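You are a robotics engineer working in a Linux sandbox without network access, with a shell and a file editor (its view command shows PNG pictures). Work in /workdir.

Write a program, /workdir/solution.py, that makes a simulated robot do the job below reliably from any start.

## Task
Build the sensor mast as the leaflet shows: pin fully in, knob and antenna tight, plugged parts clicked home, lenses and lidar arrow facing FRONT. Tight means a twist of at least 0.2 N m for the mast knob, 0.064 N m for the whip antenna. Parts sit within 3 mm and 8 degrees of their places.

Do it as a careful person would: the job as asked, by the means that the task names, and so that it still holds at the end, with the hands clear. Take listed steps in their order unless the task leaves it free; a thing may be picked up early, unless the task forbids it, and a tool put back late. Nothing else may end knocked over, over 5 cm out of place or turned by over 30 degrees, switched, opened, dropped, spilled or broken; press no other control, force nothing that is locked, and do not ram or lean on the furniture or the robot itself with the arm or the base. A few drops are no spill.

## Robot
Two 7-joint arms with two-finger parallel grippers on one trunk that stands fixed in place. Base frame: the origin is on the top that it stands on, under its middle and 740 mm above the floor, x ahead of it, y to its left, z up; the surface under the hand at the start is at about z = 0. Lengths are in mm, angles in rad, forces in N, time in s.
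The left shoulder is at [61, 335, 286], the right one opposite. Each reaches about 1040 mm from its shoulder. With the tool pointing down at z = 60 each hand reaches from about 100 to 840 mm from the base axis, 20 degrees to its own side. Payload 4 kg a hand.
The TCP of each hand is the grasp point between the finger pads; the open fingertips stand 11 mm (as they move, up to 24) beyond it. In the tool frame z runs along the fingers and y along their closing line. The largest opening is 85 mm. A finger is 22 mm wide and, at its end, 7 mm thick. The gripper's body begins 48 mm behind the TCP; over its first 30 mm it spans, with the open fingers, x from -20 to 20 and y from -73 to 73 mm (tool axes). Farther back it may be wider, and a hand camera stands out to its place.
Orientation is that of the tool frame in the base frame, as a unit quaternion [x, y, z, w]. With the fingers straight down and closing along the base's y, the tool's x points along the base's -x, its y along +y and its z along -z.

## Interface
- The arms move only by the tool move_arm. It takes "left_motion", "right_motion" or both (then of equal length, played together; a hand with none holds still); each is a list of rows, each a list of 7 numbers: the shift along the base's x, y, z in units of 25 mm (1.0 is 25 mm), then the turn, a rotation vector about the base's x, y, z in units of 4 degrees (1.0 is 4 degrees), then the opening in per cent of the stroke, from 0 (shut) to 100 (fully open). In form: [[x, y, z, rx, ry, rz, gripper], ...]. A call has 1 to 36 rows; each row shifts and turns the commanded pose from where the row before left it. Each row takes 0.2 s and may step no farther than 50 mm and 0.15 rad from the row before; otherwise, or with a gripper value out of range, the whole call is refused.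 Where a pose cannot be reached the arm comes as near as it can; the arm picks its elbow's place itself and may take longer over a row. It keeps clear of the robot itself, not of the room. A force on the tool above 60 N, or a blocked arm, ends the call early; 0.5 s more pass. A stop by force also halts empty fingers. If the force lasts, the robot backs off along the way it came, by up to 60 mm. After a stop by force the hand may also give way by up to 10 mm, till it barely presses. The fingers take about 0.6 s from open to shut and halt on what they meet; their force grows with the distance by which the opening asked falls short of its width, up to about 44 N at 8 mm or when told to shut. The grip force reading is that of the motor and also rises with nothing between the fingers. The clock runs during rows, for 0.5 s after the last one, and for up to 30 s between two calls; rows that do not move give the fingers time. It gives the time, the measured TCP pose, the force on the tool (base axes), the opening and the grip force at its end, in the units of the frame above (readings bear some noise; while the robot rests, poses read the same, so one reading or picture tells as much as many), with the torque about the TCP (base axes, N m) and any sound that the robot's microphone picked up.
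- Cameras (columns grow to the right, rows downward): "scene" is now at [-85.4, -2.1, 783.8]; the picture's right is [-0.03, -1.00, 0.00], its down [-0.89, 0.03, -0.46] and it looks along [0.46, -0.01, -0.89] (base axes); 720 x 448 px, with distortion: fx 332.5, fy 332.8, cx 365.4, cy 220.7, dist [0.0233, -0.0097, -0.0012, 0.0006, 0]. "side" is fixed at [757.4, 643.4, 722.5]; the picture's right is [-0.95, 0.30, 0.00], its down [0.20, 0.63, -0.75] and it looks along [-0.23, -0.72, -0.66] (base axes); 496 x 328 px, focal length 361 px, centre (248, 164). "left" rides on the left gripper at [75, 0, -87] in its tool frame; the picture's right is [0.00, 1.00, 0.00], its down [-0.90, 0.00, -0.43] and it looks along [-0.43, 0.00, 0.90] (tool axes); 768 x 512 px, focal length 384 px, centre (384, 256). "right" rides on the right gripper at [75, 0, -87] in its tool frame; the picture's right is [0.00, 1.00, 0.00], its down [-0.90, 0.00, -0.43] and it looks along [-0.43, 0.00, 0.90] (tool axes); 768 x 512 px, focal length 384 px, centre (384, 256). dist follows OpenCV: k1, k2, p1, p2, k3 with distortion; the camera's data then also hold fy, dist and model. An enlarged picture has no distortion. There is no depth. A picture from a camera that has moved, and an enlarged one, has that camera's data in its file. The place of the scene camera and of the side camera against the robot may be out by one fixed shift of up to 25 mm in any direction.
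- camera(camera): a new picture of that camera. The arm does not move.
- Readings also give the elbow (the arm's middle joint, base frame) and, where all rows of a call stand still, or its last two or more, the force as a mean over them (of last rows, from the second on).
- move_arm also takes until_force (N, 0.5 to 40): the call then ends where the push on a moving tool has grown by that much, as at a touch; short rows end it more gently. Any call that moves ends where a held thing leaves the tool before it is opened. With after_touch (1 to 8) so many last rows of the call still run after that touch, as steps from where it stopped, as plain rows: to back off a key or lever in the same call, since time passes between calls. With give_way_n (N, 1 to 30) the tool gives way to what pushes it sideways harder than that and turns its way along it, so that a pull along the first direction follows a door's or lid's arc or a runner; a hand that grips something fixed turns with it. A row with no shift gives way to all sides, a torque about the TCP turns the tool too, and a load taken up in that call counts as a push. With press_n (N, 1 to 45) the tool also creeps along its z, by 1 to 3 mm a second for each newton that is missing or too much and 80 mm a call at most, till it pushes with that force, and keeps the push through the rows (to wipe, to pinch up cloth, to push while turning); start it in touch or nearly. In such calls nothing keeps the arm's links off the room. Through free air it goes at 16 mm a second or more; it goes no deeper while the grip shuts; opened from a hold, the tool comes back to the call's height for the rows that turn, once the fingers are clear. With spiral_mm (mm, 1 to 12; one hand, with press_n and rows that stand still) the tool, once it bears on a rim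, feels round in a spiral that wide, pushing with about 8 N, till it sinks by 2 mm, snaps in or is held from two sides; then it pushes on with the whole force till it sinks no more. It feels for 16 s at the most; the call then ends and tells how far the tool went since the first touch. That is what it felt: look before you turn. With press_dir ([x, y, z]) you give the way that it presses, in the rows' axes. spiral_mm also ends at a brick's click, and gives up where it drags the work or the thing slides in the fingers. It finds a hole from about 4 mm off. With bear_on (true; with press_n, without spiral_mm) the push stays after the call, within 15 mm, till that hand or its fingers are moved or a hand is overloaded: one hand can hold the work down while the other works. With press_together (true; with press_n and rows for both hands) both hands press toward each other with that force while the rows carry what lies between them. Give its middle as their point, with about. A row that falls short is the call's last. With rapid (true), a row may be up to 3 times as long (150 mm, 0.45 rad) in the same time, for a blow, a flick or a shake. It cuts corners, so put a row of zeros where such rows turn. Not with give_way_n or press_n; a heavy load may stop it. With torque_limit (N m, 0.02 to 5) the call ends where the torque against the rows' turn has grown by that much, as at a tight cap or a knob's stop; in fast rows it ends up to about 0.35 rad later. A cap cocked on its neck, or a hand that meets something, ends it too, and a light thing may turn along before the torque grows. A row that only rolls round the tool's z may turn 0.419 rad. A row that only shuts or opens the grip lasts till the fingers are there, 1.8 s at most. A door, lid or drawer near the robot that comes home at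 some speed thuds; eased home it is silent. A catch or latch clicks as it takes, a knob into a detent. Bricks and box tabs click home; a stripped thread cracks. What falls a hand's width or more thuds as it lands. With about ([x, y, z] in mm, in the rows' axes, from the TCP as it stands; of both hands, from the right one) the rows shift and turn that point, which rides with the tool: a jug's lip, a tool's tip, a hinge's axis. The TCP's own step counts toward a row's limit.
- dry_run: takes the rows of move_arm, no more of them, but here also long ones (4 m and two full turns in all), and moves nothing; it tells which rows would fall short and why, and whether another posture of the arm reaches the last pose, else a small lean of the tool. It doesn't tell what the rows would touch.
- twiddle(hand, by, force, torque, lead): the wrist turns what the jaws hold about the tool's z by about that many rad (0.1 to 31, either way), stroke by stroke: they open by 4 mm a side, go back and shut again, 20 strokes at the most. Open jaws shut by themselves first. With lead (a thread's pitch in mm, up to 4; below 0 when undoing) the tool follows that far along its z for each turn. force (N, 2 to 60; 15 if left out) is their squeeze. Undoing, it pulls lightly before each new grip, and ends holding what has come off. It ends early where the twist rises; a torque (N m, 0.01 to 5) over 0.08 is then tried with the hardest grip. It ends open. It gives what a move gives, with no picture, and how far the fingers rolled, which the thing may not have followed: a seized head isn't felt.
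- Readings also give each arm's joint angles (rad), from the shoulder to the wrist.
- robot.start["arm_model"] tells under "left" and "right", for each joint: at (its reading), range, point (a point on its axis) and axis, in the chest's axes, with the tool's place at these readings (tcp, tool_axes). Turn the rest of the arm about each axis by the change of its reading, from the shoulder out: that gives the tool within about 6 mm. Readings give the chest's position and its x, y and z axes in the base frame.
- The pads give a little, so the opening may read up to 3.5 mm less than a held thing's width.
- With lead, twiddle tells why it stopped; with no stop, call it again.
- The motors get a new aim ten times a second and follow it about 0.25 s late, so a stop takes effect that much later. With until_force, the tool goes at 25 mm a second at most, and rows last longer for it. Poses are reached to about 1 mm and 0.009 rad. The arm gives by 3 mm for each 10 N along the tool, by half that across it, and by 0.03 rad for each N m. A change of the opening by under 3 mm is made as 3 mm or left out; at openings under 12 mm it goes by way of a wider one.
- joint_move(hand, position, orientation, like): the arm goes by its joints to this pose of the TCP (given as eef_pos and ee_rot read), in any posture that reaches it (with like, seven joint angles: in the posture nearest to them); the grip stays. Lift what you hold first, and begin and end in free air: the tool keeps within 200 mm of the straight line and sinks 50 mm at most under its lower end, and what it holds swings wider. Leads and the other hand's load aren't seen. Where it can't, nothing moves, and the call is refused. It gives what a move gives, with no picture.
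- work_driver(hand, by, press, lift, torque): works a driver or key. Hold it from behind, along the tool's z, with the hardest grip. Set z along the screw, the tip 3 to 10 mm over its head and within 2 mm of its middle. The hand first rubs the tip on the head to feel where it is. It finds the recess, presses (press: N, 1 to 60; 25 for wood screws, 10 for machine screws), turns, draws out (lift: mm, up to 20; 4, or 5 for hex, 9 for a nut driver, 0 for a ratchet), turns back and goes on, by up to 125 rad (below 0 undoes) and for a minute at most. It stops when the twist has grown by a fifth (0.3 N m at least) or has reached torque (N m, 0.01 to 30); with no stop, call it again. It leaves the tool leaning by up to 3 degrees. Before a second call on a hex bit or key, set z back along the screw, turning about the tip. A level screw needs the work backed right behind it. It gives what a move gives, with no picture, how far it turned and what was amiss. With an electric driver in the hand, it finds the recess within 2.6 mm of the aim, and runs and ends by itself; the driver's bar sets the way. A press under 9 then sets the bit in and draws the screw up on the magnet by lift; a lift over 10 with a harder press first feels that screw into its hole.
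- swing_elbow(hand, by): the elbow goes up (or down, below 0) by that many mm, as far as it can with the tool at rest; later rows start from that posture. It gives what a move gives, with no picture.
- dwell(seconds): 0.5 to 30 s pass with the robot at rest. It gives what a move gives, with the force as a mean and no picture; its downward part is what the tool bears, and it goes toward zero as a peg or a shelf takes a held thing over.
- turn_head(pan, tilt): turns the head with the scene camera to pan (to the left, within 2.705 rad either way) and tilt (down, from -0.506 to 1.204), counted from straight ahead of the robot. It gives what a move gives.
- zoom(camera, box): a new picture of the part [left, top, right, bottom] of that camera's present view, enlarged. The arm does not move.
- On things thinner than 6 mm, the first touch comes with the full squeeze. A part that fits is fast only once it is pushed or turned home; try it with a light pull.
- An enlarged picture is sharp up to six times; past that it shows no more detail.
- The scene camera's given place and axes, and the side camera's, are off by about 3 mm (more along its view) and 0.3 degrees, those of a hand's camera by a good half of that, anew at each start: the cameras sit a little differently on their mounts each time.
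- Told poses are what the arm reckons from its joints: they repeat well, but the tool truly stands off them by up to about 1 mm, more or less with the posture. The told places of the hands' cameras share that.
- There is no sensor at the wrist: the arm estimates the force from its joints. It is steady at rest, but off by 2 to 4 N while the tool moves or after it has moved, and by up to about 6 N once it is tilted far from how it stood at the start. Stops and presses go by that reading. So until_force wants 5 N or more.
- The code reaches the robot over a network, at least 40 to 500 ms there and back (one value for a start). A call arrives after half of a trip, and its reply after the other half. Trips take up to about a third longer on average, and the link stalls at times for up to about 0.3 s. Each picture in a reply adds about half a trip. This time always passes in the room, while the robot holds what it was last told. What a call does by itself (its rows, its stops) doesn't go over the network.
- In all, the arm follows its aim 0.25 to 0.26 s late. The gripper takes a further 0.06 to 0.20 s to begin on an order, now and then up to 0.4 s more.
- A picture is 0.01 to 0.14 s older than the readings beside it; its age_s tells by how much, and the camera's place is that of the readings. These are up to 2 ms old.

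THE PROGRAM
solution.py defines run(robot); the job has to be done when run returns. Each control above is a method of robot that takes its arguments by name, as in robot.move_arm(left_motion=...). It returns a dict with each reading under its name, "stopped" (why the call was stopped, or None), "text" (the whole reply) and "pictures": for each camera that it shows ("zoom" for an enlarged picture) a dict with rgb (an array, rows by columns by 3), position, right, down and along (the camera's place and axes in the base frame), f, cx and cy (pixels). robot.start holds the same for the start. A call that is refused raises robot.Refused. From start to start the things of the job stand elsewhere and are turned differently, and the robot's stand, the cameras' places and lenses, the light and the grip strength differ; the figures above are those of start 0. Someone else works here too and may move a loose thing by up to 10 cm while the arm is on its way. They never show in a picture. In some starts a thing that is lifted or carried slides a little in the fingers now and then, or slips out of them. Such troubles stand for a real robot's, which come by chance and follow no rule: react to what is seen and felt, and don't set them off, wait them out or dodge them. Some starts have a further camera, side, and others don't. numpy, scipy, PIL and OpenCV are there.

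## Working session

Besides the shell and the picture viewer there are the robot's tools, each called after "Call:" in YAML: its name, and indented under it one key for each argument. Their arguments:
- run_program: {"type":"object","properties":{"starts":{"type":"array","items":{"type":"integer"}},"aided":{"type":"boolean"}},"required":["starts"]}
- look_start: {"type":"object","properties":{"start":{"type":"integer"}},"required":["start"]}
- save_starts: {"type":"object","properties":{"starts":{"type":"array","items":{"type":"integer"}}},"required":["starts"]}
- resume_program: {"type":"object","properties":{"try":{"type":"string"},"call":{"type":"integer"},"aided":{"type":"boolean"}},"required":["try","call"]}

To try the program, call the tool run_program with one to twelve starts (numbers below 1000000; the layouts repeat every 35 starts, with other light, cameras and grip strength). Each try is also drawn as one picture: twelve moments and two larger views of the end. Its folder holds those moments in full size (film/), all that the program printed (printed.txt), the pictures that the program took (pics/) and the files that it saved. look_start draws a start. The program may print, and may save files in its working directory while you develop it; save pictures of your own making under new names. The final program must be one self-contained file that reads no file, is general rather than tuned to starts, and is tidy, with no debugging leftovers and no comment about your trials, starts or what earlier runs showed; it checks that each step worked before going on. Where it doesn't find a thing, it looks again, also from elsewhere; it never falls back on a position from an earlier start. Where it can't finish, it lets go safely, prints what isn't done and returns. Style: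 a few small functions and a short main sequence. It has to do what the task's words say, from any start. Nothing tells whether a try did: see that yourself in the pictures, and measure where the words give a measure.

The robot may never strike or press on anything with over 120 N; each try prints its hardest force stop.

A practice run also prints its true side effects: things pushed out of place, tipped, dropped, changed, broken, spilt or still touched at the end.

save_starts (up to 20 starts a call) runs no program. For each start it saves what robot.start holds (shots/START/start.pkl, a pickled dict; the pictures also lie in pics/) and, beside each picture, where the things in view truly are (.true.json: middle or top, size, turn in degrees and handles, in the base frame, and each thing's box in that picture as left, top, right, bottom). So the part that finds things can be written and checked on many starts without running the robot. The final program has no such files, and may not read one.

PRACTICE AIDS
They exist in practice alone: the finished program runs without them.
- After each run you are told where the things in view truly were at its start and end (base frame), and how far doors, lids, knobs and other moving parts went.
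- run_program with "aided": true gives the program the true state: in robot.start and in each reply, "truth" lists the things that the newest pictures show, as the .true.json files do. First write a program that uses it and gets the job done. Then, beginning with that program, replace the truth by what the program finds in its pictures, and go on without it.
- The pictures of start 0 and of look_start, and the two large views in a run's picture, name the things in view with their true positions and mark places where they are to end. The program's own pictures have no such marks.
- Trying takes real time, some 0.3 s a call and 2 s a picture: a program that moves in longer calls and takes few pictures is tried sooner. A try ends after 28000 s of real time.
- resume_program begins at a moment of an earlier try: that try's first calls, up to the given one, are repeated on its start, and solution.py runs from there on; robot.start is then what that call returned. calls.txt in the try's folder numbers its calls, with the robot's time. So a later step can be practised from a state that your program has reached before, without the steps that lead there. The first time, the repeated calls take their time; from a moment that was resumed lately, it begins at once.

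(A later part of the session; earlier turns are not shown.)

View /workdir/v/m.png

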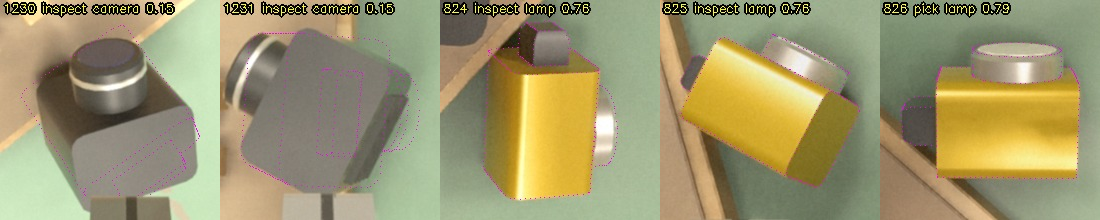

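```bash
cd /workdir && ls && wc -l src/*.py && cat src/g_hand.py
```

```text
ba.py
ba0.py
ba2.py
base.py
build.sh
chk.py
crop.py
ctx.sh
dev_basic.py
dev_collect.py
dev_wrap.py
dims.py
ed.py
exp_base.py
exp_deck.py
g1.out
g2.out
grab.py
grabr.py
im.py
jm.npy
lg.py
lib.py
mont.py
mz.py
o1.txt
o2.txt
pics
pin.py
pinv.py
rect.py
replay.py
runs
shots
solution.py
src
src_017
src_022
st.py
start0
summ.py
t.py
t1.py
t10.py
t11.py
t12.py
t13.py
t14.py
t15.py
t16.py
t17.py
t18.py
t19.py
t2.py
t20.py
t21.py
t3.py
t4.py
t5.py
t6.py
t7.py
t8.py
t9.py
tr.py
v
views.py
   87 src/a_geom.py
  133 src/b_shape.py
  158 src/c_kit.py
   68 src/d_chain.py
  138 src/e_fit.py
  157 src/f_sight.py
  291 src/g_hand.py
  184 src/h_bench.py
  167 src/i_plan.py
  301 src/j_job.py
 1684 total
# ------------------------------------------------------------------ the robot's hands

PRESS_DEPTH = 0.7  # mm for each N by which a press leaves the commanded pose beyond the tool


class Trouble(Exception):
    """A step did not go as planned."""


class NoWay(Trouble):
    """An arm has no free way to its goal."""


class Refusal(Trouble):
    """The robot refused a call."""


def clearance(obstacles, points, within=30, table=True):
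    """How far points (any array of them) lie from the table and the obstacles."""
    flat = points.reshape(-1, 3)
    out, low, high = np.minimum(flat[:, 2] + (0 if table else np.inf), within), flat.min(0), flat.max(0)
    for shape, at in obstacles:
        middle = carry(at, shape.middle[None])
        if length(middle - np.clip(middle, low, high))[0] < shape.radius + within:
            out = np.minimum(out, shape.distance(carry(inverse(at), flat), within))
    return out.reshape(points.shape[:-1])


@lru_cache(64)
def gripper_points(opening):
    """Points on the gripper, and the extra room that each of them wants."""
    y, z = opening / 2, tip(opening)
    lines = [(3, (0, 6.5), [0]), (8, (0, 6.5), [0.3]), (10.7, (0, 6.5), range(3, 35, 5)), (8, [13.5], range(8, 35, 6))]
    ends = [(a * x, b * (y + out), z - back) for x, outs, backs in lines
            for a, b, out, back in itertools.product((-1, 1), (-1, 1), outs, backs)]
    points = np.vstack([ends, fingers(opening).corners[-64:], fingers(opening).skin[::2], PALM.skin[::2],
                        PALM.corners[::2]])
    return points, np.clip((z - 20 - points[:, 2]) / 8, 0, 8)


class Hand:
    """One arm with its gripper and camera."""

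    def __init__(self, robot, name, readings):
        self.robot, self.name, self.readings = robot, name, readings
        chest = pose(np.transpose(readings["chest axes"]), readings["chest position"])
        self.chain = Chain(readings["arm_model"][name], chest)
        self.shoulder = self.chain.points[1]
        self.mount = MOUNT
        aside = over(380, np.sign(self.shoulder[1]) * 570, 430) @ turn(Z, np.arange(0, 360, 30)) @ turn(Y, 180)
        rests = self.chain.postures(aside)[0]
        self.rest = rests[np.argmin(self.chain.strain(rests) + 0.2 * np.abs(rests[:, [2, 4, 6]]).sum(1))]
        self.aim, self.opening = self.tool, FULL_OPENING  # as they were last commanded
        self.load = None  # the part that it holds
        self.held = None  # that part's pose in the tool
        self.clicked = False  # whether a click was heard since the fingers last moved

    def read(self, what):
        return np.array(self.readings[f"{self.name}_{what}"], float)

    @property
    def tool(self):
        return pose(Rotation.from_quat(self.read("ee_rot")).as_matrix(), self.read("eef_pos"))

    @property
    def angles(self):
        return self.read("joint angles")

    @property
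    def width(self):
        return float(self.read("grip_width"))

    @property
    def parked(self):
        return np.abs(self.angles - self.rest).max() < 0.15

    @property
    def load_at(self):
        return self.tool @ self.held

    def body(self, angles=None):
        """The arm and gripper as obstacles."""
        tool, joints, _ = (a[0] for a in self.chain.forward(np.array([self.angles if angles is None else angles])))
        ball = 58 * unit(np.array([way for way in itertools.product((-1, 0, 1), repeat=3) if any(way)], float))
        links = [(WHITE, ConvexHull(np.vstack([joints[a] + ball, joints[b] + ball])))
                 for a, b in ((1, 3), (3, 5), (5, 6))]
        return [(Shape(links, spacing=150), np.eye(4)), (PALM, tool), (fingers(round(self.width)), tool)]

    def arm_room(self, obstacles, angles):
        joints = self.chain.forward(angles)[1]
        spine = np.concatenate([np.linspace(joints[:, a], joints[:, b], count, axis=1)
                                for a, b, count in ((2, 3, 5), (3, 5, 8), (5, 6, 5))], axis=1)
        return (clearance(obstacles, spine, 90) - np.r_[[56] * 14, 50, 44, 40, 40]).min(1)

    def room(self, obstacles, angles):
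        """How near the arm, its gripper and its load come to anything in each posture."""
        points, extra = gripper_points(round(self.width))
        if self.load:
            skin = carry(self.held, self.load.kind.shape.rough.skin)
            points, extra = np.vstack([points, skin]), np.r_[extra, np.zeros(len(skin))]
        hand_room = (clearance(obstacles, carry(self.chain.forward(angles)[0], points)) - extra).min(1)
        return np.minimum(hand_room, self.arm_room(obstacles, angles))

    def room_after(self, obstacles, steps):
        """The room after each of some shifts of the tool; none where it is out of reach."""
        angles, reached = self.chain.solve(shift(steps) @ self.tool, np.tile(self.angles, (len(steps), 1)))
        return reached * self.room(obstacles, angles)

    def call(self, control, **arguments):
        try:
            reply, width = getattr(self.robot, control)(**arguments), self.width
        except self.robot.Refused as refusal:
            raise Refusal(str(refusal)) from None
        self.readings.update(reply)
        self.clicked |= any(sound in (reply.get("heard") or "") for sound in ("snap", "click"))
        if "press_n" in arguments:
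            self.aim = shift(PRESS_DEPTH * arguments["press_n"] * np.array(arguments["press_dir"])) @ self.tool
        elif reply["stopped"]:
            self.aim = self.tool
        if self.load and ("left the tool" in (reply["stopped"] or "") or self.width < 3):
            self.load.at, self.load = None, None
            raise Trouble("it slipped out of the fingers")
        if self.load and abs(self.width - width) > 3:
            raise Trouble("it slid in the fingers")
        return reply

    def glide(self, step, stride=25, rest=0, **options):
        """Shifts (and turns) the tool straight by `step`, `stride` mm a row, then stands for `rest` rows."""
        step = np.r_[step, 0, 0, 0][:6]
        count = min(36 - rest, int(np.ceil(max(length(step[:3]) / stride, length(step[3:]) / 0.12, 1))))
        percent = float(np.clip(100 * self.opening / FULL_OPENING, 0, 100))
        row = (step / count / np.repeat([25, 4 * DEG], 3)).tolist()
        rows = [row + [percent]] * count + [[0] * 6 + [percent]] * rest
        self.aim = nudge(self.aim, step)
        return self.call("move_arm", **{f"{self.name}_motion": rows}, **options)

    def glide_to(self, tool, stride=25, **options):
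        reply = self.glide(gap(self.aim, tool), stride, **options)
        if not options and length(gap(self.tool, tool)[:3]) > 5:
            raise NoWay(f"the {self.name} arm falls short of its aim")
        return reply

    def withdraw(self, step, stride):
        """Shifts the tool out of touch by `step`, counted from where it truly is."""
        if length(gap(self.aim, self.tool)[:3]) > 3:
            self.glide(gap(self.aim, self.tool)[:3], 45)
        self.glide(step, stride)
        self.aim = self.tool

    def grip(self, opening):
        self.opening = opening
        self.glide(np.zeros(3))
        self.clicked = False

    def twiddle(self, by, **options):
        reply = self.call("twiddle", hand=self.name, by=by, **options)
        self.aim, self.opening = self.tool, self.width if by > 0 else 0
        return reply

    def swing(self, angles):
        """Goes to a posture by the joints; a refused move is made in halves, a short one as a glide."""
        tool, before = self.chain.forward(angles[None])[0][0], self.aim
        try:
            self.aim = tool
            reply = self.call("joint_move", hand=self.name, position=place(tool).tolist(), like=angles.tolist(),
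                              orientation=Rotation.from_matrix(tool[:3, :3]).as_quat().tolist())
        except Refusal:
            self.aim = before
            if np.abs(angles - self.angles).max() > 0.4 and length(gap(before, tool) / np.repeat([40, 0.2], 3)) > 1:
                self.swing((self.angles + angles) / 2)
                return self.swing(angles)
            reply = self.glide_to(tool)
        if reply["stopped"]:
            raise Trouble(reply["stopped"])

    def look(self, screens=(), point=None, size=None):
        """A view from the hand's camera: all of it, or `size` mm around a point."""
        if point is None:
            picture = self.robot.camera(camera=self.name)["pictures"][self.name]
        else:
            whole = self.robot.start["pictures"][self.name]
            frame = np.array(whole["rgb"].shape[1::-1], float)
            *across, depth = place(inverse(self.tool @ self.mount) @ shift(point))
            half = frame / 2 * np.clip(size * whole["f"] / depth / frame[1], 1 / 6, 0.98)
            middle = np.array(across) * whole["f"] / depth + [whole["cx"], whole["cy"]]
            middle = np.clip(middle, half + 1, frame - half - 1)
            box = np.r_[middle - half, middle + half].tolist()
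            picture = self.robot.zoom(camera=self.name, box=box)["pictures"]["zoom"]
        axes = Rotation.from_matrix(np.transpose([picture[axis] for axis in ("right", "down", "along")])).as_matrix()
        tool = pose(axes @ MOUNT[:3, :3].T, self.read("eef_pos"))
        return View(picture, tool @ self.mount, [(fingers(round(self.width)), tool), *screens], self)

    def calibrate(self):
        """Finds where the camera truly sits on the gripper, from how it sees the open pads."""
        pictures = (self.robot.start["pictures"], self.robot.camera(camera=self.name)["pictures"])
        shape, views = Shape(pads(self.width)), [View(some[self.name], MOUNT) for some in pictures]
        fits = [fit(shape, guess, views, 1.5, (3, 3, 3, 1e-4, 1e-4, 1e-4))
                for guess in shift(2.5 * np.vstack([0 * X, np.eye(3), -np.eye(3)]))]
        self.mount = inverse(max(fits, key=lambda found: found[1].mean())[0]) @ MOUNT


def dense(postures):
    return np.vstack([np.linspace(a, b, int(np.abs((b - a) * [3, 3, 2, 2, 1, 1, 0.5]).max() / 0.07) + 2)
                      for a, b in zip(postures, postures[1:])])


def ways(hand, goal):
    """Lists of postures that lead to the goal, the lowest and straightest first."""
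    start = hand.angles
    here, there = place(hand.chain.forward(np.array([start, goal]))[0])
    if not hand.load:
        yield np.array([start, goal])
    legs = int(max(length(there - here) / 260, np.abs(goal - start)[:6].max())) + 1
    swerves = [0 * X, *turn(Z, np.arange(0, 360, 45))[:, :3, 0] * 60]
    for swerve, lift, ends in itertools.product(swerves, (0, 40, 90, 160, 260), ((), (0,), (1,), (0, 1))):
        share = np.sort(np.r_[np.arange(1, legs + (legs == 1 and lift > 0)) / max(legs, 2), ends])[:, None]
        middle = start + share * (goal - start)
        if len(share):
            tools = hand.chain.forward(middle)[0]
            tools[:, :3, 3] = here + share * (there - here) + swerve
            tools[:, 2, 3] = max(here[2], there[2]) + lift
            middle = np.clip(hand.chain.solve(tools, middle)[0], hand.chain.low + 0.1, hand.chain.high - 0.1)
        yield np.vstack([start, middle, goal])


def way_to_rest(hand, angles, free):
    """Postures that lead out of a tight place to the arm's rest, found by short random steps."""
    dice, tree = np.random.default_rng(0), [angles[None]]
    for _ in range(300):
        way = tree[dice.integers(len(tree) * 2 // 3, len(tree))]
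        step = dice.normal([8, 0, 25, 0, 0, 0], [30, 30, 20, 0.15, 0.15, 0.3]) * dice.uniform(0.3, 1.3)
        onward, reached = hand.chain.solve(nudge(hand.chain.forward(way[-1:])[0], step), way[-1:])
        if reached[0] and free([way[-1], onward[0]]):
            tree.append(np.vstack([way, onward]))
            if free([onward[0], hand.rest]):
                return np.vstack([tree[-1], np.linspace(onward[0], hand.rest, 5)[1:]])
    raise NoWay(f"no free way for the {hand.name} arm")


def route(hand, goal, obstacles):
    """Postures that lead to the goal; only near its ends may the way be as tight as they are."""
    ends = np.array([hand.angles, goal])
    places, rooms = place(hand.chain.forward(ends)[0]), hand.room(obstacles, ends)

    def free(way):
        postures = dense(way)
        away = length(place(hand.chain.forward(postures)[0])[:, None] - places)
        wanted = (rooms - 2 + away / 20 + np.clip(-rooms, 0, away / 5)).min(1)
        return np.all(hand.room(obstacles, postures) > np.minimum(wanted, 14))

    for way in filter(free, ways(hand, goal)):
        return way
    way = [*way_to_rest(hand, hand.angles, free), *way_to_rest(hand, goal, free)[-2::-1]]
    for first, posture in enumerate(way):
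        del way[first + 1:next((n for n in range(len(way) - 1, first, -1) if free([posture, way[n]])), 0)]
    return way


def travel(hand, goal, obstacles):
    """Goes to a posture, in legs so short that the robot does not choose a path of its own for them."""
    for here, there in itertools.pairwise(route(hand, goal, obstacles)):
        for angles in np.linspace(here, there, int(np.abs(there - here)[:6].max()) + 2)[1:]:
            if np.abs(angles - hand.angles).max() > 0.015:
                hand.swing(angles)


def viewpoints(hand, point, distance, sights, obstacles):
    """Free postures, the handiest first, from which the camera sees the point along one of the sights."""
    if not len(sights):
        return
    upright = [Rotation.align_vectors([sight], [[-0.42, 0, 0.91]])[0].as_matrix() for sight in sights]
    spins = np.array([turn(sight, np.arange(0, 360, 30))[:, :3, :3] @ base for sight, base in zip(sights, upright)])
    tools = pose(spins, point - distance * sights[:, None] - spins @ place(hand.mount)).reshape(-1, 4, 4)
    angles, _ = hand.chain.postures(tools)
    if len(angles):
        angles = angles[np.argsort(hand.chain.strain(angles) + 0.7 * np.abs(angles - hand.angles).max(1))]
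        for batch in np.array_split(angles, len(angles) // 40 + 1):
            yield from batch[hand.room(obstacles, batch) > 20]


def open_sights(point, sights, obstacles):
    """The lines of sight to a point that nothing stands in."""
    return sights[clearance(obstacles, point - sights[:, None] * np.arange(70, 300, 15)[:, None]).min(1) > 18]


def cone(*tilts):
    """Lines of sight that lean from straight down by the given angles, all round."""
    return np.array([(turn(Z, heading) @ turn(Y, tilt))[:3, :3] @ -Z
                     for tilt in tilts for heading in range(0, 360, 45 if tilt else 360)])
```

```bash
cd /workdir && cat src/j_job.py
```

```text
# ------------------------------------------------------------------ handling the parts

def look_at(hand, shape, at, screens):
    return hand.look(screens, place(at @ shift(shape.middle)), 2 * shape.radius + 36)


def pick(bench, part, move):
    """Takes the part, after a last look at it."""
    hand, shape = move.hand, part.kind.shape
    hand.grip(move.width + PLAY)
    bench.go(hand, move.approach)
    view = look_at(hand, shape, part.at, bench.things(part))
    at, matches = fit(shape, part.at, [view], 2, (1.5, 1.5, 0.1, 0.005, 0.005, 0.02))
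    if view.sees(carry(part.at, shape.rough.skin)).mean() < 0.5:
        at = part.at
    elif matches.mean() < 0.75 * GOOD_MATCH:
        raise Trouble("it no longer lies where it was")
    part.at = at @ move.twin
    hand.glide_to(part.at @ move.grip @ shift(-35 * Z))
    hand.glide_to(part.at @ move.grip, 5, until_force=14)
    if length(gap(hand.tool, part.at @ move.grip)[:3]) > 3:
        raise Trouble("the fingers met something on their way to it")
    hand.grip(0)
    if abs(hand.width + 0.5 - move.width) > 3:
        raise Trouble("the fingers did not close on it as planned")
    off = place(inverse(hand.tool) @ part.at @ move.grip) * [1, 0, 1]
    hand.load, hand.held = part, shift(off) @ inverse(move.grip)
    if hand.glide(LIFT * Z, 5, until_force=20)["stopped"]:
        let_go(hand)
        raise Trouble("it does not come free")


def sight_load(hand, screens):
    """Finds how the load sits between the pads. One picture tells little about its distance from the
    camera, so that is left as it was, unless the load has plainly sagged or swung."""
    shape, tool = hand.load.kind.shape, hand.tool
    view = look_at(hand, shape, hand.load_at, screens)
    sight, fall = tool @ turn(Y, [-36, np.arctan2(-tool[2, 0], -tool[2, 2]) / DEG])
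    at, matches = fit(shape, hand.load_at, [view], 1.5, (2, 0.5, 0.1, 0.005, 0.01, 0.02), sight[:3, :3])
    swings = tool @ shift(10 * Z) @ turn(Y, [0, -6, 6, -13, 13]) @ shift(-10 * Z) @ hand.held
    slid, match = best_fit(shape, product(shift(np.outer(np.arange(0, 25, 4), fall[:3, 2])), swings), [view],
                           reach=1.5, doubt=(0.1, 0.5, 2, 0.01, 0.06, 0.03), axes=fall[:3, :3])
    if max(match, matches.mean()) < GOOD_MATCH:
        raise Trouble("it does not sit in the fingers as it should")
    plainly = match > 1.15 * matches.mean() or length(gap(hand.load_at, at)[:3]) > 2 and match > matches.mean()
    hand.held = inverse(tool) @ (slid if plainly else at)


def let_go(hand):
    if hand.load:
        hand.load.at, hand.load = hand.load_at, None
    if not hand.opening:
        hand.grip(hand.width + PLAY)
    hand.withdraw(-BACK_OFF * hand.tool[:3, 2], 14)


def set_down(hand, target):
    """Lowers the load until it touches, however low it hangs, and lets go."""
    if not hand.glide_to(shift(12 * Z) @ target @ inverse(hand.held), 3, until_force=9)["stopped"]:
        hand.glide(-20 * Z, 1.5, until_force=7)
    let_go(hand)


def put_back(bench, hand):
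    """Sets a load that may have slid down on bare board, or else where it was taken."""
    part, held = hand.load, hand.held
    poses, hold = np.vstack([part.at[None], free_rests(bench, part)]), (inverse(held)[None], np.r_[hand.width], np.r_[0])
    rests = Station(bench, part, poses, hold, (LIFT + SAG) * Z)
    swing = length(gap(hand.load_at, poses)[:, 3:5])
    costs = rests.costs[hand][:, 0] + swing + 5 * (np.arange(len(poses)) == 0)
    if hand.room_after(bench.obstacles(), [SAG * Z]) > 5:
        hand.glide(SAG * Z, 5, until_force=15)
        hand.held = inverse(hand.tool) @ shift(-SAG * Z) @ hand.load_at
    for best in np.argsort(costs)[:min(6, np.isfinite(costs).sum())]:
        with contextlib.suppress(NoWay):
            bench.go(hand, rests.arrival(hand, best, 0))
            hand.held = held
            return set_down(hand, poses[best])
    hand.glide(-hand.tool[2, 3] * Z, 3, until_force=7)
    let_go(hand)


def clear_hands(bench):
    """Sets down what a hand still holds, and draws it back into free air."""
    for hand in bench.hands * 3:
        with contextlib.suppress(Trouble):
            if hand.load:
                put_back(bench, hand)
            elif hand.room(bench.obstacles(), hand.angles[None]) < 6:
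                let_go(hand)


# ------------------------------------------------------------------ fitting the parts

def peek(bench, hand, host):
    """Shifts the hand aside until its camera sees the host past the load."""
    offsets = grid(*[np.arange(-160, 161, 40)] * 2).reshape(-1, 3)
    view, points = hand.look([(hand.load.kind.shape, hand.load_at)]), carry(host.at, host.kind.shape.rough.skin)
    seen = np.array([view.sees(points - offset).mean() for offset in offsets])
    free = hand.room_after(bench.obstacles(), offsets) > 10
    hand.glide(offsets[np.argmax(free * seen - length(offsets) / 400)], 15)


def sight_host(bench, hand, host):
    """Finds the foot or the deck anew, as this hand's camera sees it."""
    view = hand.look(bench.things(host) + ([(hand.load.kind.shape, hand.load_at)] if hand.load else []))
    at, matches = fit(host.kind.shape, host.at, [view], 2.5, (1.5, 1.5, 0.7, 0.003, 0.003, 0.02))
    if matches.mean() < GOOD_MATCH:
        raise Trouble(f"the {host.kind.name} is not where it was")
    bench.move(host, at)


def line_up(bench, hand, host, seat):
    """Brings the load to just outside its seat."""
    hover = hand.aim
    if hand.load.kind.shape is DECK:
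        peek(bench, hand, host)
    sight_host(bench, hand, host)
    if hand.aim is not hover:
        hand.glide_to(hover, 15)
    sight_load(hand, bench.things())
    kind, tool = hand.load.kind, host.at @ seat @ inverse(hand.held)
    askew = kind.pitch and length(carry(hand.held, np.outer([0, 25], Z))[:, :2]).max() > 2
    if askew or clearance(bench.obstacles(), carry(tool, gripper_points(round(hand.width))[0])).min() < -1:
        raise Trouble("it has slid too far in the fingers")
    hand.glide_to(host.at @ seat @ shift((kind.depth + 5) * Z) @ inverse(hand.held), 6)


def press(hand, way, force, **options):
    return hand.glide(0 * Z, rest=9, press_n=force, press_dir=unit(way).tolist(), **options)


def enter(bench, hand, host, seat):
    """Feeds the load into its seat, and tells how far it still stands out. Where it is blocked at the
    mouth, it draws back, looks again and feels round."""
    kind = hand.load.kind
    for tries, lift in enumerate((0, 0, 1.5, -1.5) if kind.shape is PIN else (0, 0, 0)):
        line_up(bench, hand, host, shift(lift * Z) @ seat)
        home = host.at @ shift(lift * Z) @ seat
        reply = hand.glide_to(home @ shift(-1.5 * Z) @ inverse(hand.held), 3, until_force=9)
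        if reply["stopped"] and tries and kind.shape is not PIN:
            press(hand, -Z, 10, spiral_mm=4)
        short = place(inverse(home) @ hand.load_at)[2]
        if -5.5 < short < (32 if kind.shape is PIN else 3.5):
            return short
        hand.withdraw((kind.depth + HOVER - short) * home[:3, 2], 8)
    raise Trouble("it does not enter its seat")


def click_home(bench, hand, part, forces):
    """Presses harder and harder until the plug clicks, leaning a little inward so that the foot stays down."""
    height, inward = hand.tool[2, 3], place(bench.foot.at) - 900 * Z - place(part.at)
    for force in forces:
        if hand.clicked or hand.tool[2, 3] < height - 10:
            break
        press(hand, inward, force, give_way_n=2)
    part.home = hand.clicked


def screw_on(hand, home):
    """Sets the load on its stud and turns it tight; if it binds too soon, it is undone again."""
    part, kind, rolled, stop = hand.load, hand.load.kind, 0, None
    hand.glide(-home[:3, 2] * 12, 2, until_force=7)
    hand.load, part.at = None, home
    while not stop and rolled < 2 * kind.run_down + 10:
        reply = hand.twiddle(30, torque=kind.torque, lead=kind.pitch)
        rolled, stop = rolled + reply["fingers rolled"], reply["stopped"]
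    if "twist" not in (stop or ""):
        raise Trouble("it does not come tight")
    if rolled < kind.run_down / 2:
        hand.twiddle(-rolled - 4, lead=-kind.pitch)
        raise Trouble("it binds before it is down")


def seat_load(bench, hand, host, seat):
    """Screws or plugs the load in, as far as the grip allows, and tells how far it then stands out."""
    part = hand.load
    if part.kind.pitch:
        line_up(bench, hand, host, seat)
        screw_on(hand, host.at @ seat)
    short = enter(bench, hand, host, seat) if hand.load else 0
    part.at, part.home = host.at @ seat, short < 3.5
    if part.kind.clicks:
        click_home(bench, hand, part, (12, 20))
    elif hand.load and part.kind.shape is not PIN:
        press(hand, -Z, 12)
    return short


def check_seated(bench, hand, part, host, seat):
    """Looks whether the part sits in its seat, in doubt also from other sides."""
    if part.kind.shape is not DECK:
        with contextlib.suppress(Trouble):
            sight_host(bench, hand, host)
    shape, part.at = part.kind.shape, host.at @ seat
    for again in (False, True):
        views = close_views(bench, part) if again else [look_at(hand, shape, part.at, bench.things(part))]
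        at, match = best_fit(shape, part.at @ shift(np.outer([0, 3, 6], Z)), views, reach=1 + again,
                             axes=part.at[:3, :3], doubt=(0.2 + again, 0.2 + again, 3, 0.01, 0.01, 0.03))
        if match > 0.75 * GOOD_MATCH and place(inverse(part.at) @ at)[2] < 4:
            return
    raise Trouble("it is not to be seen in its seat")


def fingertip_push(bench, part):
    """Pushes a fitted part fully home with the shut fingertips; to a level one they swing in from the wrist."""
    swing = np.cross(part.at[:3, 2], Z)
    way_out = np.r_[part.at[:3, 2] * (HOVER + 40 * length(swing)), 0.22 * swing]
    station = Station(bench, part, part.at[None] @ shift(3 * length(swing) * Z), touches(part.kind), way_out)
    move = best_move(part, station, station)
    if move.hand is None:
        raise Trouble("no hand can reach its top")
    hand = move.hand
    bench.shunned.append(part.at @ move.grip)
    hand.grip(0)
    bench.go(hand, move.arrival)
    if part.kind.clicks:
        sight_host(bench, hand, part.host)
    hand.glide_to(part.at @ shift(9 * Z) @ move.grip, 5, until_force=9)
    hand.glide_to(part.at @ shift(-4 * Z) @ move.grip, 1, until_force=8)
    part.home = place(inverse(part.at) @ hand.tool @ inverse(move.grip))[2] < 4
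    if part.kind.clicks:
        click_home(bench, hand, part, (20, 27, 33, 39, 45, 45))
    hand.withdraw(way_out, 8)
    if not part.home:
        raise Trouble("it does not go fully home")


def advance(bench, part, host, seats):
    """Moves a part into one of the seats, or to where it can be gripped better."""
    inspect(bench, part)
    move = plan(bench, part, host.at @ seats)
    if move.hand is None:
        raise Trouble("there is no room to grip it")
    hand, seat = move.hand, inverse(host.at) @ move.target
    bench.shunned += [part.at @ move.twin @ move.grip, move.target @ move.grip]
    pick(bench, part, move)
    bench.go(hand, move.arrival)
    if move.aside:
        sight_load(hand, bench.things())
        return set_down(hand, move.target)
    short = seat_load(bench, hand, host, seat)
    let_go(hand)
    check_seated(bench, hand, part, host, seat @ shift(short * (short > 3.5) * Z))
    part.host, part.at = host, host.at @ seat


# ------------------------------------------------------------------ the job

def install(bench, name):
    """Fits a loose part of the kind into one of its free seats."""
    part = bench.loose(name)[0]
    bench.parts.append(bench.parts.pop(bench.parts.index(part)))  # after a failure its twin goes first
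    host = bench.part(next(host for kind, host, _ in STEPS if kind == name))
    taken = [place(inverse(host.at) @ other.at) for other in bench.parts if other.host is host]
    seats = [seat for kind, _, seat in STEPS if kind == name and all(length(place(seat) - at) > 5 for at in taken)]
    for _ in range(6):
        advance(bench, part, host, np.array(seats))
        if part.host:
            return part
    raise Trouble("no grip leads to its seat")


def persist(bench, what, step, subject, tries):
    """Tries a step several times; after each trouble the hands are cleared and the table is looked over."""
    bench.shunned.clear()
    for again in range(tries):
        try:
            if again:
                survey(bench)
            return step(bench, subject)
        except Trouble as trouble:
            print(f"{what}: {trouble}")
            clear_hands(bench)
    raise Trouble(f"gave up on the {what}")


def look_round(bench):
    for hand in bench.hands:
        hand.glide((400 - hand.tool[2, 3]) * Z, 40)
        hand.calibrate()
    aim_cameras(bench, find_kit(bench) + survey(bench) + close_views(bench, bench.foot))


def run(robot):
    bench = Bench(robot)
    try:
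        look_round(bench)
        for name, _, _ in STEPS:
            part = persist(bench, name, install, name, 6)
            if not part.home:
                persist(bench, f"push on the {name}", fingertip_push, part, 3)
        persist(bench, "last push on the pin", fingertip_push, bench.part("pin"), 3)
        print("The sensor mast is built.")
    except Trouble as trouble:
        print(f"Not finished: {trouble}. Still loose: {[part.kind.name for part in bench.loose()]}")
    for hand in bench.hands:
        with contextlib.suppress(Trouble):
            travel(hand, hand.rest, bench.obstacles() + bench.other(hand).body())
```

```bash
cd /workdir && cat src/h_bench.py src/i_plan.py
```

```text
# ------------------------------------------------------------------ what lies where

@dataclass(eq=False)
class Part:
    kind: Kind
    at: np.ndarray = None  # None while its place is not known
    host: object = None  # the part to which it is fitted
    home: bool = False  # whether it is fully in its seat

    @property
    def middle(self):
        return place(self.at @ shift(self.kind.shape.middle))


class Bench:
    """The two hands, and all that they have seen of the table."""

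    UNSEEN = [(Shape([prism(MAT, 0, 280, 1500, 1500)], spacing=900), np.eye(4))]

    def __init__(self, robot):
        readings = dict(robot.start)
        self.hands = [Hand(robot, name, readings) for name in ("right", "left")]
        self.parts = [Part(kind) for kind in KINDS.values() for name, _, _ in STEPS if name == kind.name]
        self.foot = Part(Kind("foot", FOOT, (GREY,), 60, 1, [], ()))
        self.kit = self.leaflet = None
        self.ruled_out = {name: [] for name in KINDS}  # places where a close look found no such part
        self.shunned = []  # tool poses of moves that went wrong

    def loose(self, name=None):
        return [part for part in self.parts if not part.host and name in (None, part.kind.name)]

    def part(self, name):
        return next(part for part in (self.foot, *self.parts) if part.kind.name == name)

    def move(self, part, at):
        """Notes a part's new pose; what is fitted to it goes along."""
        change, part.at = at @ inverse(part.at), at
        for other in self.parts:
            if other.host is part:
                self.move(other, change @ other.at)

    def things(self, but=None):
        loads = [hand.load for hand in self.hands]
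        things = [(part.kind.shape, part.at) for part in (self.foot, *self.parts) if part not in (but, *loads)]
        return [(shape, at) for shape, at in [(TRUNK, np.eye(4)), (LEAFLET, self.leaflet), *things] if at is not None]

    def other(self, hand):
        return self.hands[hand is self.hands[0]]

    def obstacles(self, but=None):
        return self.things(but) + [(shape, self.kit) for shape in (BOARD, RESTS) if self.kit is not None]

    def nearest_hands(self, point):
        return sorted(self.hands, key=lambda hand: abs(length((point - hand.shoulder)[:2]) - 430) + 90 * hand.parked)

    def go(self, hand, goal, more=()):
        """Takes a hand to a posture, with the other one out of its way."""
        other = self.other(hand)
        for mover, to in [(other, other.rest)] * (not other.parked) + [(hand, goal)]:
            clear_of = [thing for thing in more if mover.room([thing], mover.angles[None]) > 0]
            travel(mover, to, self.obstacles() + self.other(mover).body() + clear_of)

    def face(self, hands, point, distance, choices, more=()):
        """Turns a camera on the point, along a sight of the first choice that serves, and gives its hand."""
        for hand, sights in itertools.product(hands, choices):
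            obstacles = self.obstacles() + self.other(hand).body(self.other(hand).rest) + list(more)
            for goal in itertools.islice(viewpoints(hand, point, distance, sights, obstacles), 4):
                with contextlib.suppress(NoWay):
                    self.go(hand, goal, more)
                    return hand
        raise NoWay("no hand can look there")

    def overviews(self, points):
        """Views from high up of those points that a hand can face."""
        views = []
        for point in sorted(points, key=lambda point: self.nearest_hands(point)[0].parked):
            with contextlib.suppress(NoWay):
                hand = self.face(self.nearest_hands(point), point, 530, [cone(0, 15)], self.UNSEEN)
                views.append(hand.look([(TRUNK, np.eye(4)), *self.other(hand).body()]))
        return views


SURVEYS = [np.array([[330, -20, 0], [110, 60, 0], [-110, 60, 0], [-330, -20, 0.0]]),
           grid([400, 0, -400], [-120, 140]).reshape(-1, 3)]


def level(at):
    return over(*place(at)[:2]) @ turn(Z, np.arctan2(at[1, 0], at[0, 0]) / DEG)


def find_kit(bench):
    """Finds the foot with its FRONT, and the board; gives the views that it took."""
    views = []
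    for places in (grid([480], [-230, 230]), grid([300, 650], [-330, 0, 330])):
        views += bench.overviews(places.reshape(-1, 3))
        rough = find_standing(FOOT_ON_BOARD, views, 30)[0] @ turn(Z, [0, 90, 180, 270])
        foot, match = best_fit(FOOT, rough, views, reach=4, doubt=ON_TABLE)
        if match > 0.5:
            bench.foot.at = level(foot)
            bench.kit = fit(BOARD, level(foot), views, 4, ON_TABLE)[0]
            return views
    raise Trouble("the mast foot is not to be seen")


def find_large_things(bench, views):
    """Finds the leaflet, and follows the board and the foot if they have been pushed."""
    for view in views:
        view.reset()
    bench.leaflet = best_fit(LEAFLET, find_standing(LEAFLET, views, 60)[:2], views, reach=8, doubt=ON_TABLE)[0]
    for view in views:
        view.blank(LEAFLET, bench.leaflet)
    bench.kit = find_again(BOARD, bench.kit, views, 8)
    top = bench.foot if bench.loose("deck") else bench.part("deck")
    bench.move(bench.foot, find_again(top.kind.shape, top.at, views, 4) @ inverse(top.at) @ bench.foot.at)


def take_stock(bench, views, thorough):
    """Finds roughly where each loose part lies; if thorough, also on the foot and on the deck."""
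    known = [(LABEL, bench.kit), (LEAFLET_SHADE, bench.leaflet), (TRUNK_SHADE, np.eye(4))]
    for part in bench.loose():
        part.at = None
    for open_tops in ((), (FOOT, DECK, LEAFLET_SHADE))[:1 + thorough]:
        for view in views:
            view.reset([(shape, at) for shape, at in known + bench.things() if shape not in open_tops])
        for part in [part for name in KINDS for part in bench.loose(name)]:
            if part.at is None:
                part.at = locate(part.kind, views, bench.kit, bench.ruled_out[part.kind.name], bool(open_tops))
                for view in views if part.at is not None else ():
                    view.blank(part.kind.shape, part.at)


def survey(bench, thorough=False):
    """Looks the table over anew, and from further places while a part is missing."""
    views = []
    for places in SURVEYS:
        views += bench.overviews(carry(bench.kit, places))
        find_large_things(bench, views)
        take_stock(bench, views, places is SURVEYS[-1])
        if not thorough and all(part.at is not None for part in bench.parts):
            break
    return views


def close_views(bench, part):
    """Two enlarged views of a part, from sides as far apart as they can be had."""
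    point, size, screens = part.middle, 2 * part.kind.shape.radius + 55, bench.things(part)
    sights = open_sights(point, cone(27, 36), screens)
    hand = bench.face(bench.nearest_hands(point), point, 200 + size / 2.5, [sights, cone(0, 14)])
    first = hand.look(screens, point, size)
    sights = np.vstack([sights, cone(0, 14)])
    apart = np.arccos(np.minimum(sights @ unit(point - place(first.camera)), 1)) / DEG
    hand = bench.face([hand, bench.other(hand)], point, 200 + size / 2.5, [sights[apart > some] for some in (48, 25)])
    return [first, hand.look(screens, point, size)]


def aim_cameras(bench, views):
    """Finds how each camera is turned on its mount, from near and far views of the level foot."""
    foot, links = bench.foot.at, []
    for view, own in zip(views, np.eye(len(views))):
        tool = view.camera @ inverse(view.hand.mount)
        swing = -np.vstack([np.cross(tool[:3, :3].T, place(foot) - place(tool)).T, tool[:3, :3]])
        links.append(np.c_[np.eye(6), np.kron([view.hand is hand for hand in bench.hands], swing),
                           np.kron(own, np.eye(6))])
    doubt = np.r_[5, 5, 0.3, 1e-5, 1e-5, 0.02, [2e-3] * 6, ([0.2] * 3 + [4e-4] * 3) * len(views)]
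    unknowns = adjust(FOOT, foot, views, links, doubt, 3)[0]
    bench.foot.at = nudge(foot, unknowns[:6])
    for hand, spin in zip(bench.hands, unknowns[6:12].reshape(2, 3)):
        hand.mount = pose(Rotation.from_rotvec(spin).as_matrix()) @ hand.mount


def inspect(bench, part):
    """Finds the exact pose of a loose part; where it is not as last seen, the table is searched again."""
    for search_round in range(4):
        if search_round:
            survey(bench, thorough=search_round > 1)
        if part.at is not None:
            at, match = recognise(part.kind, part.at, close_views(bench, part))
            if match > GOOD_MATCH:
                part.at = at
                return
            bench.ruled_out[part.kind.name].append(place(part.at))
    raise Trouble("it is not to be found")


# ------------------------------------------------------------------ choosing grips

# How far the pads reach past a pinch's middle, and what that costs; the last two suit flat sides only.
BITES = {12: 0, 8: 0.15, 5.5: 0.45, 3.5: 1.1, 0: 2.5, -3.5: 4}
PLAY, BACK_OFF, LIFT, HOVER, SAG = 8, 55, 45, 22, 35
REGRIP = 2  # the cost of setting a part down and taking it again


@dataclass
class Move:
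    """How one hand takes a part and where it brings it."""
    cost: float
    hand: Hand = None
    twin: np.ndarray = None  # the turn of the part onto itself that the grip is meant for
    grip: np.ndarray = None  # the tool's pose in the part
    width: float = 0
    approach: np.ndarray = None  # the posture from which the hand closes in
    target: np.ndarray = None  # the part's pose at the end
    arrival: np.ndarray = None  # the posture that holds the part clear of its target
    aside: bool = False  # whether the part is only set down, for another grip


@lru_cache
def grips(kind):
    """All tool poses that hold a part, in its frame, with their widths and costs."""
    tools, widths, costs = [], [], []
    angles = np.arange(0, 360, 10)[:, None]
    slant = np.abs((angles + 45) % 90 - 45) * DEG
    depths = (list(BITES) - 8 * np.sin(slant)) / np.cos(slant)
    for (middle, line, width, *extra), side in itertools.product(kind.pinches, (1, -1)):
        ahead = X if line @ Z else -Z
        start = pose(np.c_[np.cross(side * line, ahead), side * line, ahead], middle)
        some = (start @ turn(Y, angles[:, 0])[:, None] @ shift((depths - tip(width))[..., None] * Z)).reshape(-1, 4, 4)
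        points = carry(some, gripper_points(round(width))[0])
        fouls = kind.shape.distance(points.reshape(-1, 3), 1).reshape(len(some), -1).min(1) < -0.8
        fouls |= np.resize(list(BITES), len(some)) < (-4 if kind.flat_sides else 1)
        tools, widths = tools + list(some), widths + [width] * len(some)
        costs += list(np.where(fouls, np.inf, np.resize(list(BITES.values()), len(some)) + sum(extra)))
    return np.array(tools), np.array(widths), np.array(costs)


def touches(kind):
    """Like `grips`, for poses in which the shut fingertips touch the middle of a part's top."""
    leans = np.arange(0, 91, 2.5)
    corners = np.outer(np.sign(leans), -5.85 * X) + (tip(0) - 5) * Z
    tools = product(over(0, 0, kind.shape.corners[:, 2].max() + 5), turn(Z, np.arange(0, 360, 15)),
                    turn(Y, 180 + leans) @ shift(-corners))
    return tools, np.zeros(len(tools)), np.resize(np.square(leans / (10 if kind.clicks else 90)), len(tools))


def tightness(tools, widths, way_out, obstacles):
    """The cost of the room that the gripper has at each tool pose, as it comes and as it leaves."""
    room = np.full(len(tools), 30.0)
    for width in np.unique(widths):
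        for play, back, out in ((0, 0, 0), (PLAY, 0, 0), (PLAY, 20, 0), (PLAY, BACK_OFF, 0), (0, 0, 0.4), (0, 0, 1)):
            some = np.flatnonzero((widths == width) & (room > 0.8))
            points, extra = gripper_points(round(width + play))
            for batch in np.array_split(some, len(some) // 1500 + 1) if len(some) else ():
                there = carry(nudge(tools[batch], out * way_out) @ shift(-back * Z), points)
                room[batch] = np.minimum(room[batch], (clearance(obstacles, there, 14) - extra).min(1))
    return np.where(room > 0.8, 2.5 * np.exp(-np.abs(room) / 1.4), np.inf)


def reach(hand, tools, back_off, way_out, obstacles):
    """For each tool pose the cost of its best posture, and that posture backed off and on the way out."""
    costs, stops = np.full(len(tools), np.inf), np.zeros((len(tools), 2, 7))
    angles, which = hand.chain.postures(tools) if len(tools) else ([], [])
    if len(angles):
        cost, others = hand.chain.strain(angles), []
        good = hand.arm_room(obstacles, angles) > 12
        for there in (tools[which] @ shift(-back_off * Z), nudge(tools[which], way_out)):
            other, reached = hand.chain.solve(there, angles, 5)
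            good &= reached & (hand.arm_room(obstacles, other) > 12)
            cost, others = np.maximum(cost, hand.chain.strain(other)), others + [other]
        order = np.flatnonzero(good)[np.argsort(-cost[good])]
        costs[which[order]], stops[which[order]] = cost[order], np.stack(others, 1)[order]
    return costs, stops


class Station:
    """The costs and postures, by hand, of each grip on a part at each of some poses."""

    def __init__(self, bench, part, poses, holds, way_out=LIFT * Z, lean=0.4):
        self.poses, self.way_out, (self.grips, self.widths, costs) = poses, way_out, holds
        tools, obstacles = product(poses, self.grips), bench.obstacles(part)
        tilt = np.arccos(np.clip(-tools[:, 2, 2], -1, 1)) / DEG
        costs = np.where(tilt < 76, np.tile(costs, len(poses)) + lean * (tilt / 45) ** 2, np.inf)
        for bad in bench.shunned:
            costs += 1.5 * np.exp(-np.square((tools - bad) / [0.6, 0.6, 0.6, 40]).sum((1, 2)))
        some = np.isfinite(costs)
        costs[some] += tightness(tools[some], np.tile(self.widths, len(poses))[some], way_out, obstacles)
        some = np.flatnonzero(np.isfinite(costs))
        turned = np.diff(tools[some, :3, :3], axis=0, prepend=0).round(5).any((1, 2))  # bites share a posture
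        self.costs, self.stops, spread = {}, {}, np.cumsum(turned) - 1
        for hand in bench.hands:
            other = bench.other(hand)
            strains, stops = reach(hand, tools[some[turned]], BACK_OFF * self.widths.any(), way_out,
                                   obstacles + other.body(other.rest))
            self.costs[hand], self.stops[hand] = costs.copy(), np.zeros((len(costs), 2, 7))
            self.costs[hand][some] += strains[spread]
            self.stops[hand][some] = stops[spread]
            self.costs[hand].shape, self.stops[hand].shape = (len(poses), -1), (len(poses), -1, 2, 7)

    def arrival(self, hand, which, grip):
        tool = nudge(self.poses[which] @ self.grips[grip], self.way_out)
        return hand.chain.solve(tool[None], self.stops[hand][which, grip, 1:])[0][0]


def best_move(part, start, end, onward=0):
    """The cheapest move between two stations; `onward` is what each pose at the end will cost later."""
    best = Move(np.inf)
    for hand in start.costs:
        first, last = start.costs[hand], end.costs[hand] + np.reshape(onward, (-1, 1))
        for grip in np.argsort(first.min(0) + last.min(0))[:40]:
            approach, arrival = start.stops[hand][:, grip, 0, None], end.stops[hand][:, grip, 1]
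            costs = (first[:, grip, None] + last[:, grip] + 0.3 * hand.parked
                     + 0.1 * np.abs(approach - hand.angles).max(2) + 0.2 * np.abs(approach - arrival).max(2))
            a, b = np.unravel_index(np.argmin(costs), costs.shape)
            if costs[a, b] < best.cost:
                best = Move(costs[a, b], hand, part.kind.turns[a], start.grips[grip], start.widths[grip],
                            approach[a, 0], end.poses[b], end.arrival(hand, b, grip))
    return best


def free_rests(bench, part):
    """Poses in which the part can be set down on bare board."""
    points = carry(bench.kit, grid(np.arange(-300, 301, 10), np.arange(-105, 106, 10), 19).reshape(-1, 3))
    room = np.min([clearance(bench.things(part) + [(RESTS, bench.kit)], points + up * Z, 70, False)
                   for up in (0, 45, 90)], 0) - length(points - place(bench.kit @ over(0, 60))) / 15
    first = points[np.argmax(room)]
    second = points[np.argmax(room - 100 * (length(points - first) < 140))]
    shape = part.kind.shape
    lies = [over(0, 0, BOARD_TOP - 19 + np.max((shape.corners - shape.middle) @ sole))
            @ pose(Rotation.align_vectors([-Z], [sole])[0].as_matrix()) for sole in part.kind.soles]
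    return product(shift([first, second]), turn(Z, np.arange(0, 360, 45)), np.array(lies), shift(-shape.middle))


def onward_costs(rests, end, twins):
    """For each pose at a rest, the cost of the further moves that bring the part to its seat."""
    later = np.full(len(rests.poses), np.inf)
    for _ in range(3):
        costs = [here + np.minimum(end.costs[hand].min(0), (here + later[:, None]).min(0))
                 for hand, here in rests.costs.items()]
        later = np.repeat(np.min(costs, (0, 2)).reshape(-1, twins).min(1), twins) + REGRIP
    return later


def plan(bench, part, seats):
    """The best move of a part to one of the seats, or to a rest from which it can be gripped better."""
    kind = part.kind
    tools, widths, costs = grips(kind)
    start = Station(bench, part, part.at @ kind.turns, (tools, widths, costs))
    straight = np.where((tools[:, 2, 2] < -0.999) | (kind.pitch == 0), costs, np.inf)
    end = Station(bench, part, product(seats, kind.turns), (tools, widths, straight),
                  seats[0, :3, 2] * (kind.depth + HOVER), lean=0.8)
    move, turns = best_move(part, start, end), kind.turns[::max(kind.twins // 4, 1)]
    useful = np.isfinite(np.vstack([*start.costs.values(), *end.costs.values()])).any(0)
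    for dear, some in ((5.5, useful), (11, True)):
        if move.cost > dear:
            holds = tools, widths, np.where(some, costs, np.inf)
            rests = Station(bench, part, product(free_rests(bench, part), turns), holds)
            detour = best_move(part, start, rests, onward_costs(rests, end, len(turns)))
            if detour.cost < move.cost:
                move, detour.aside = detour, True
    return move
```

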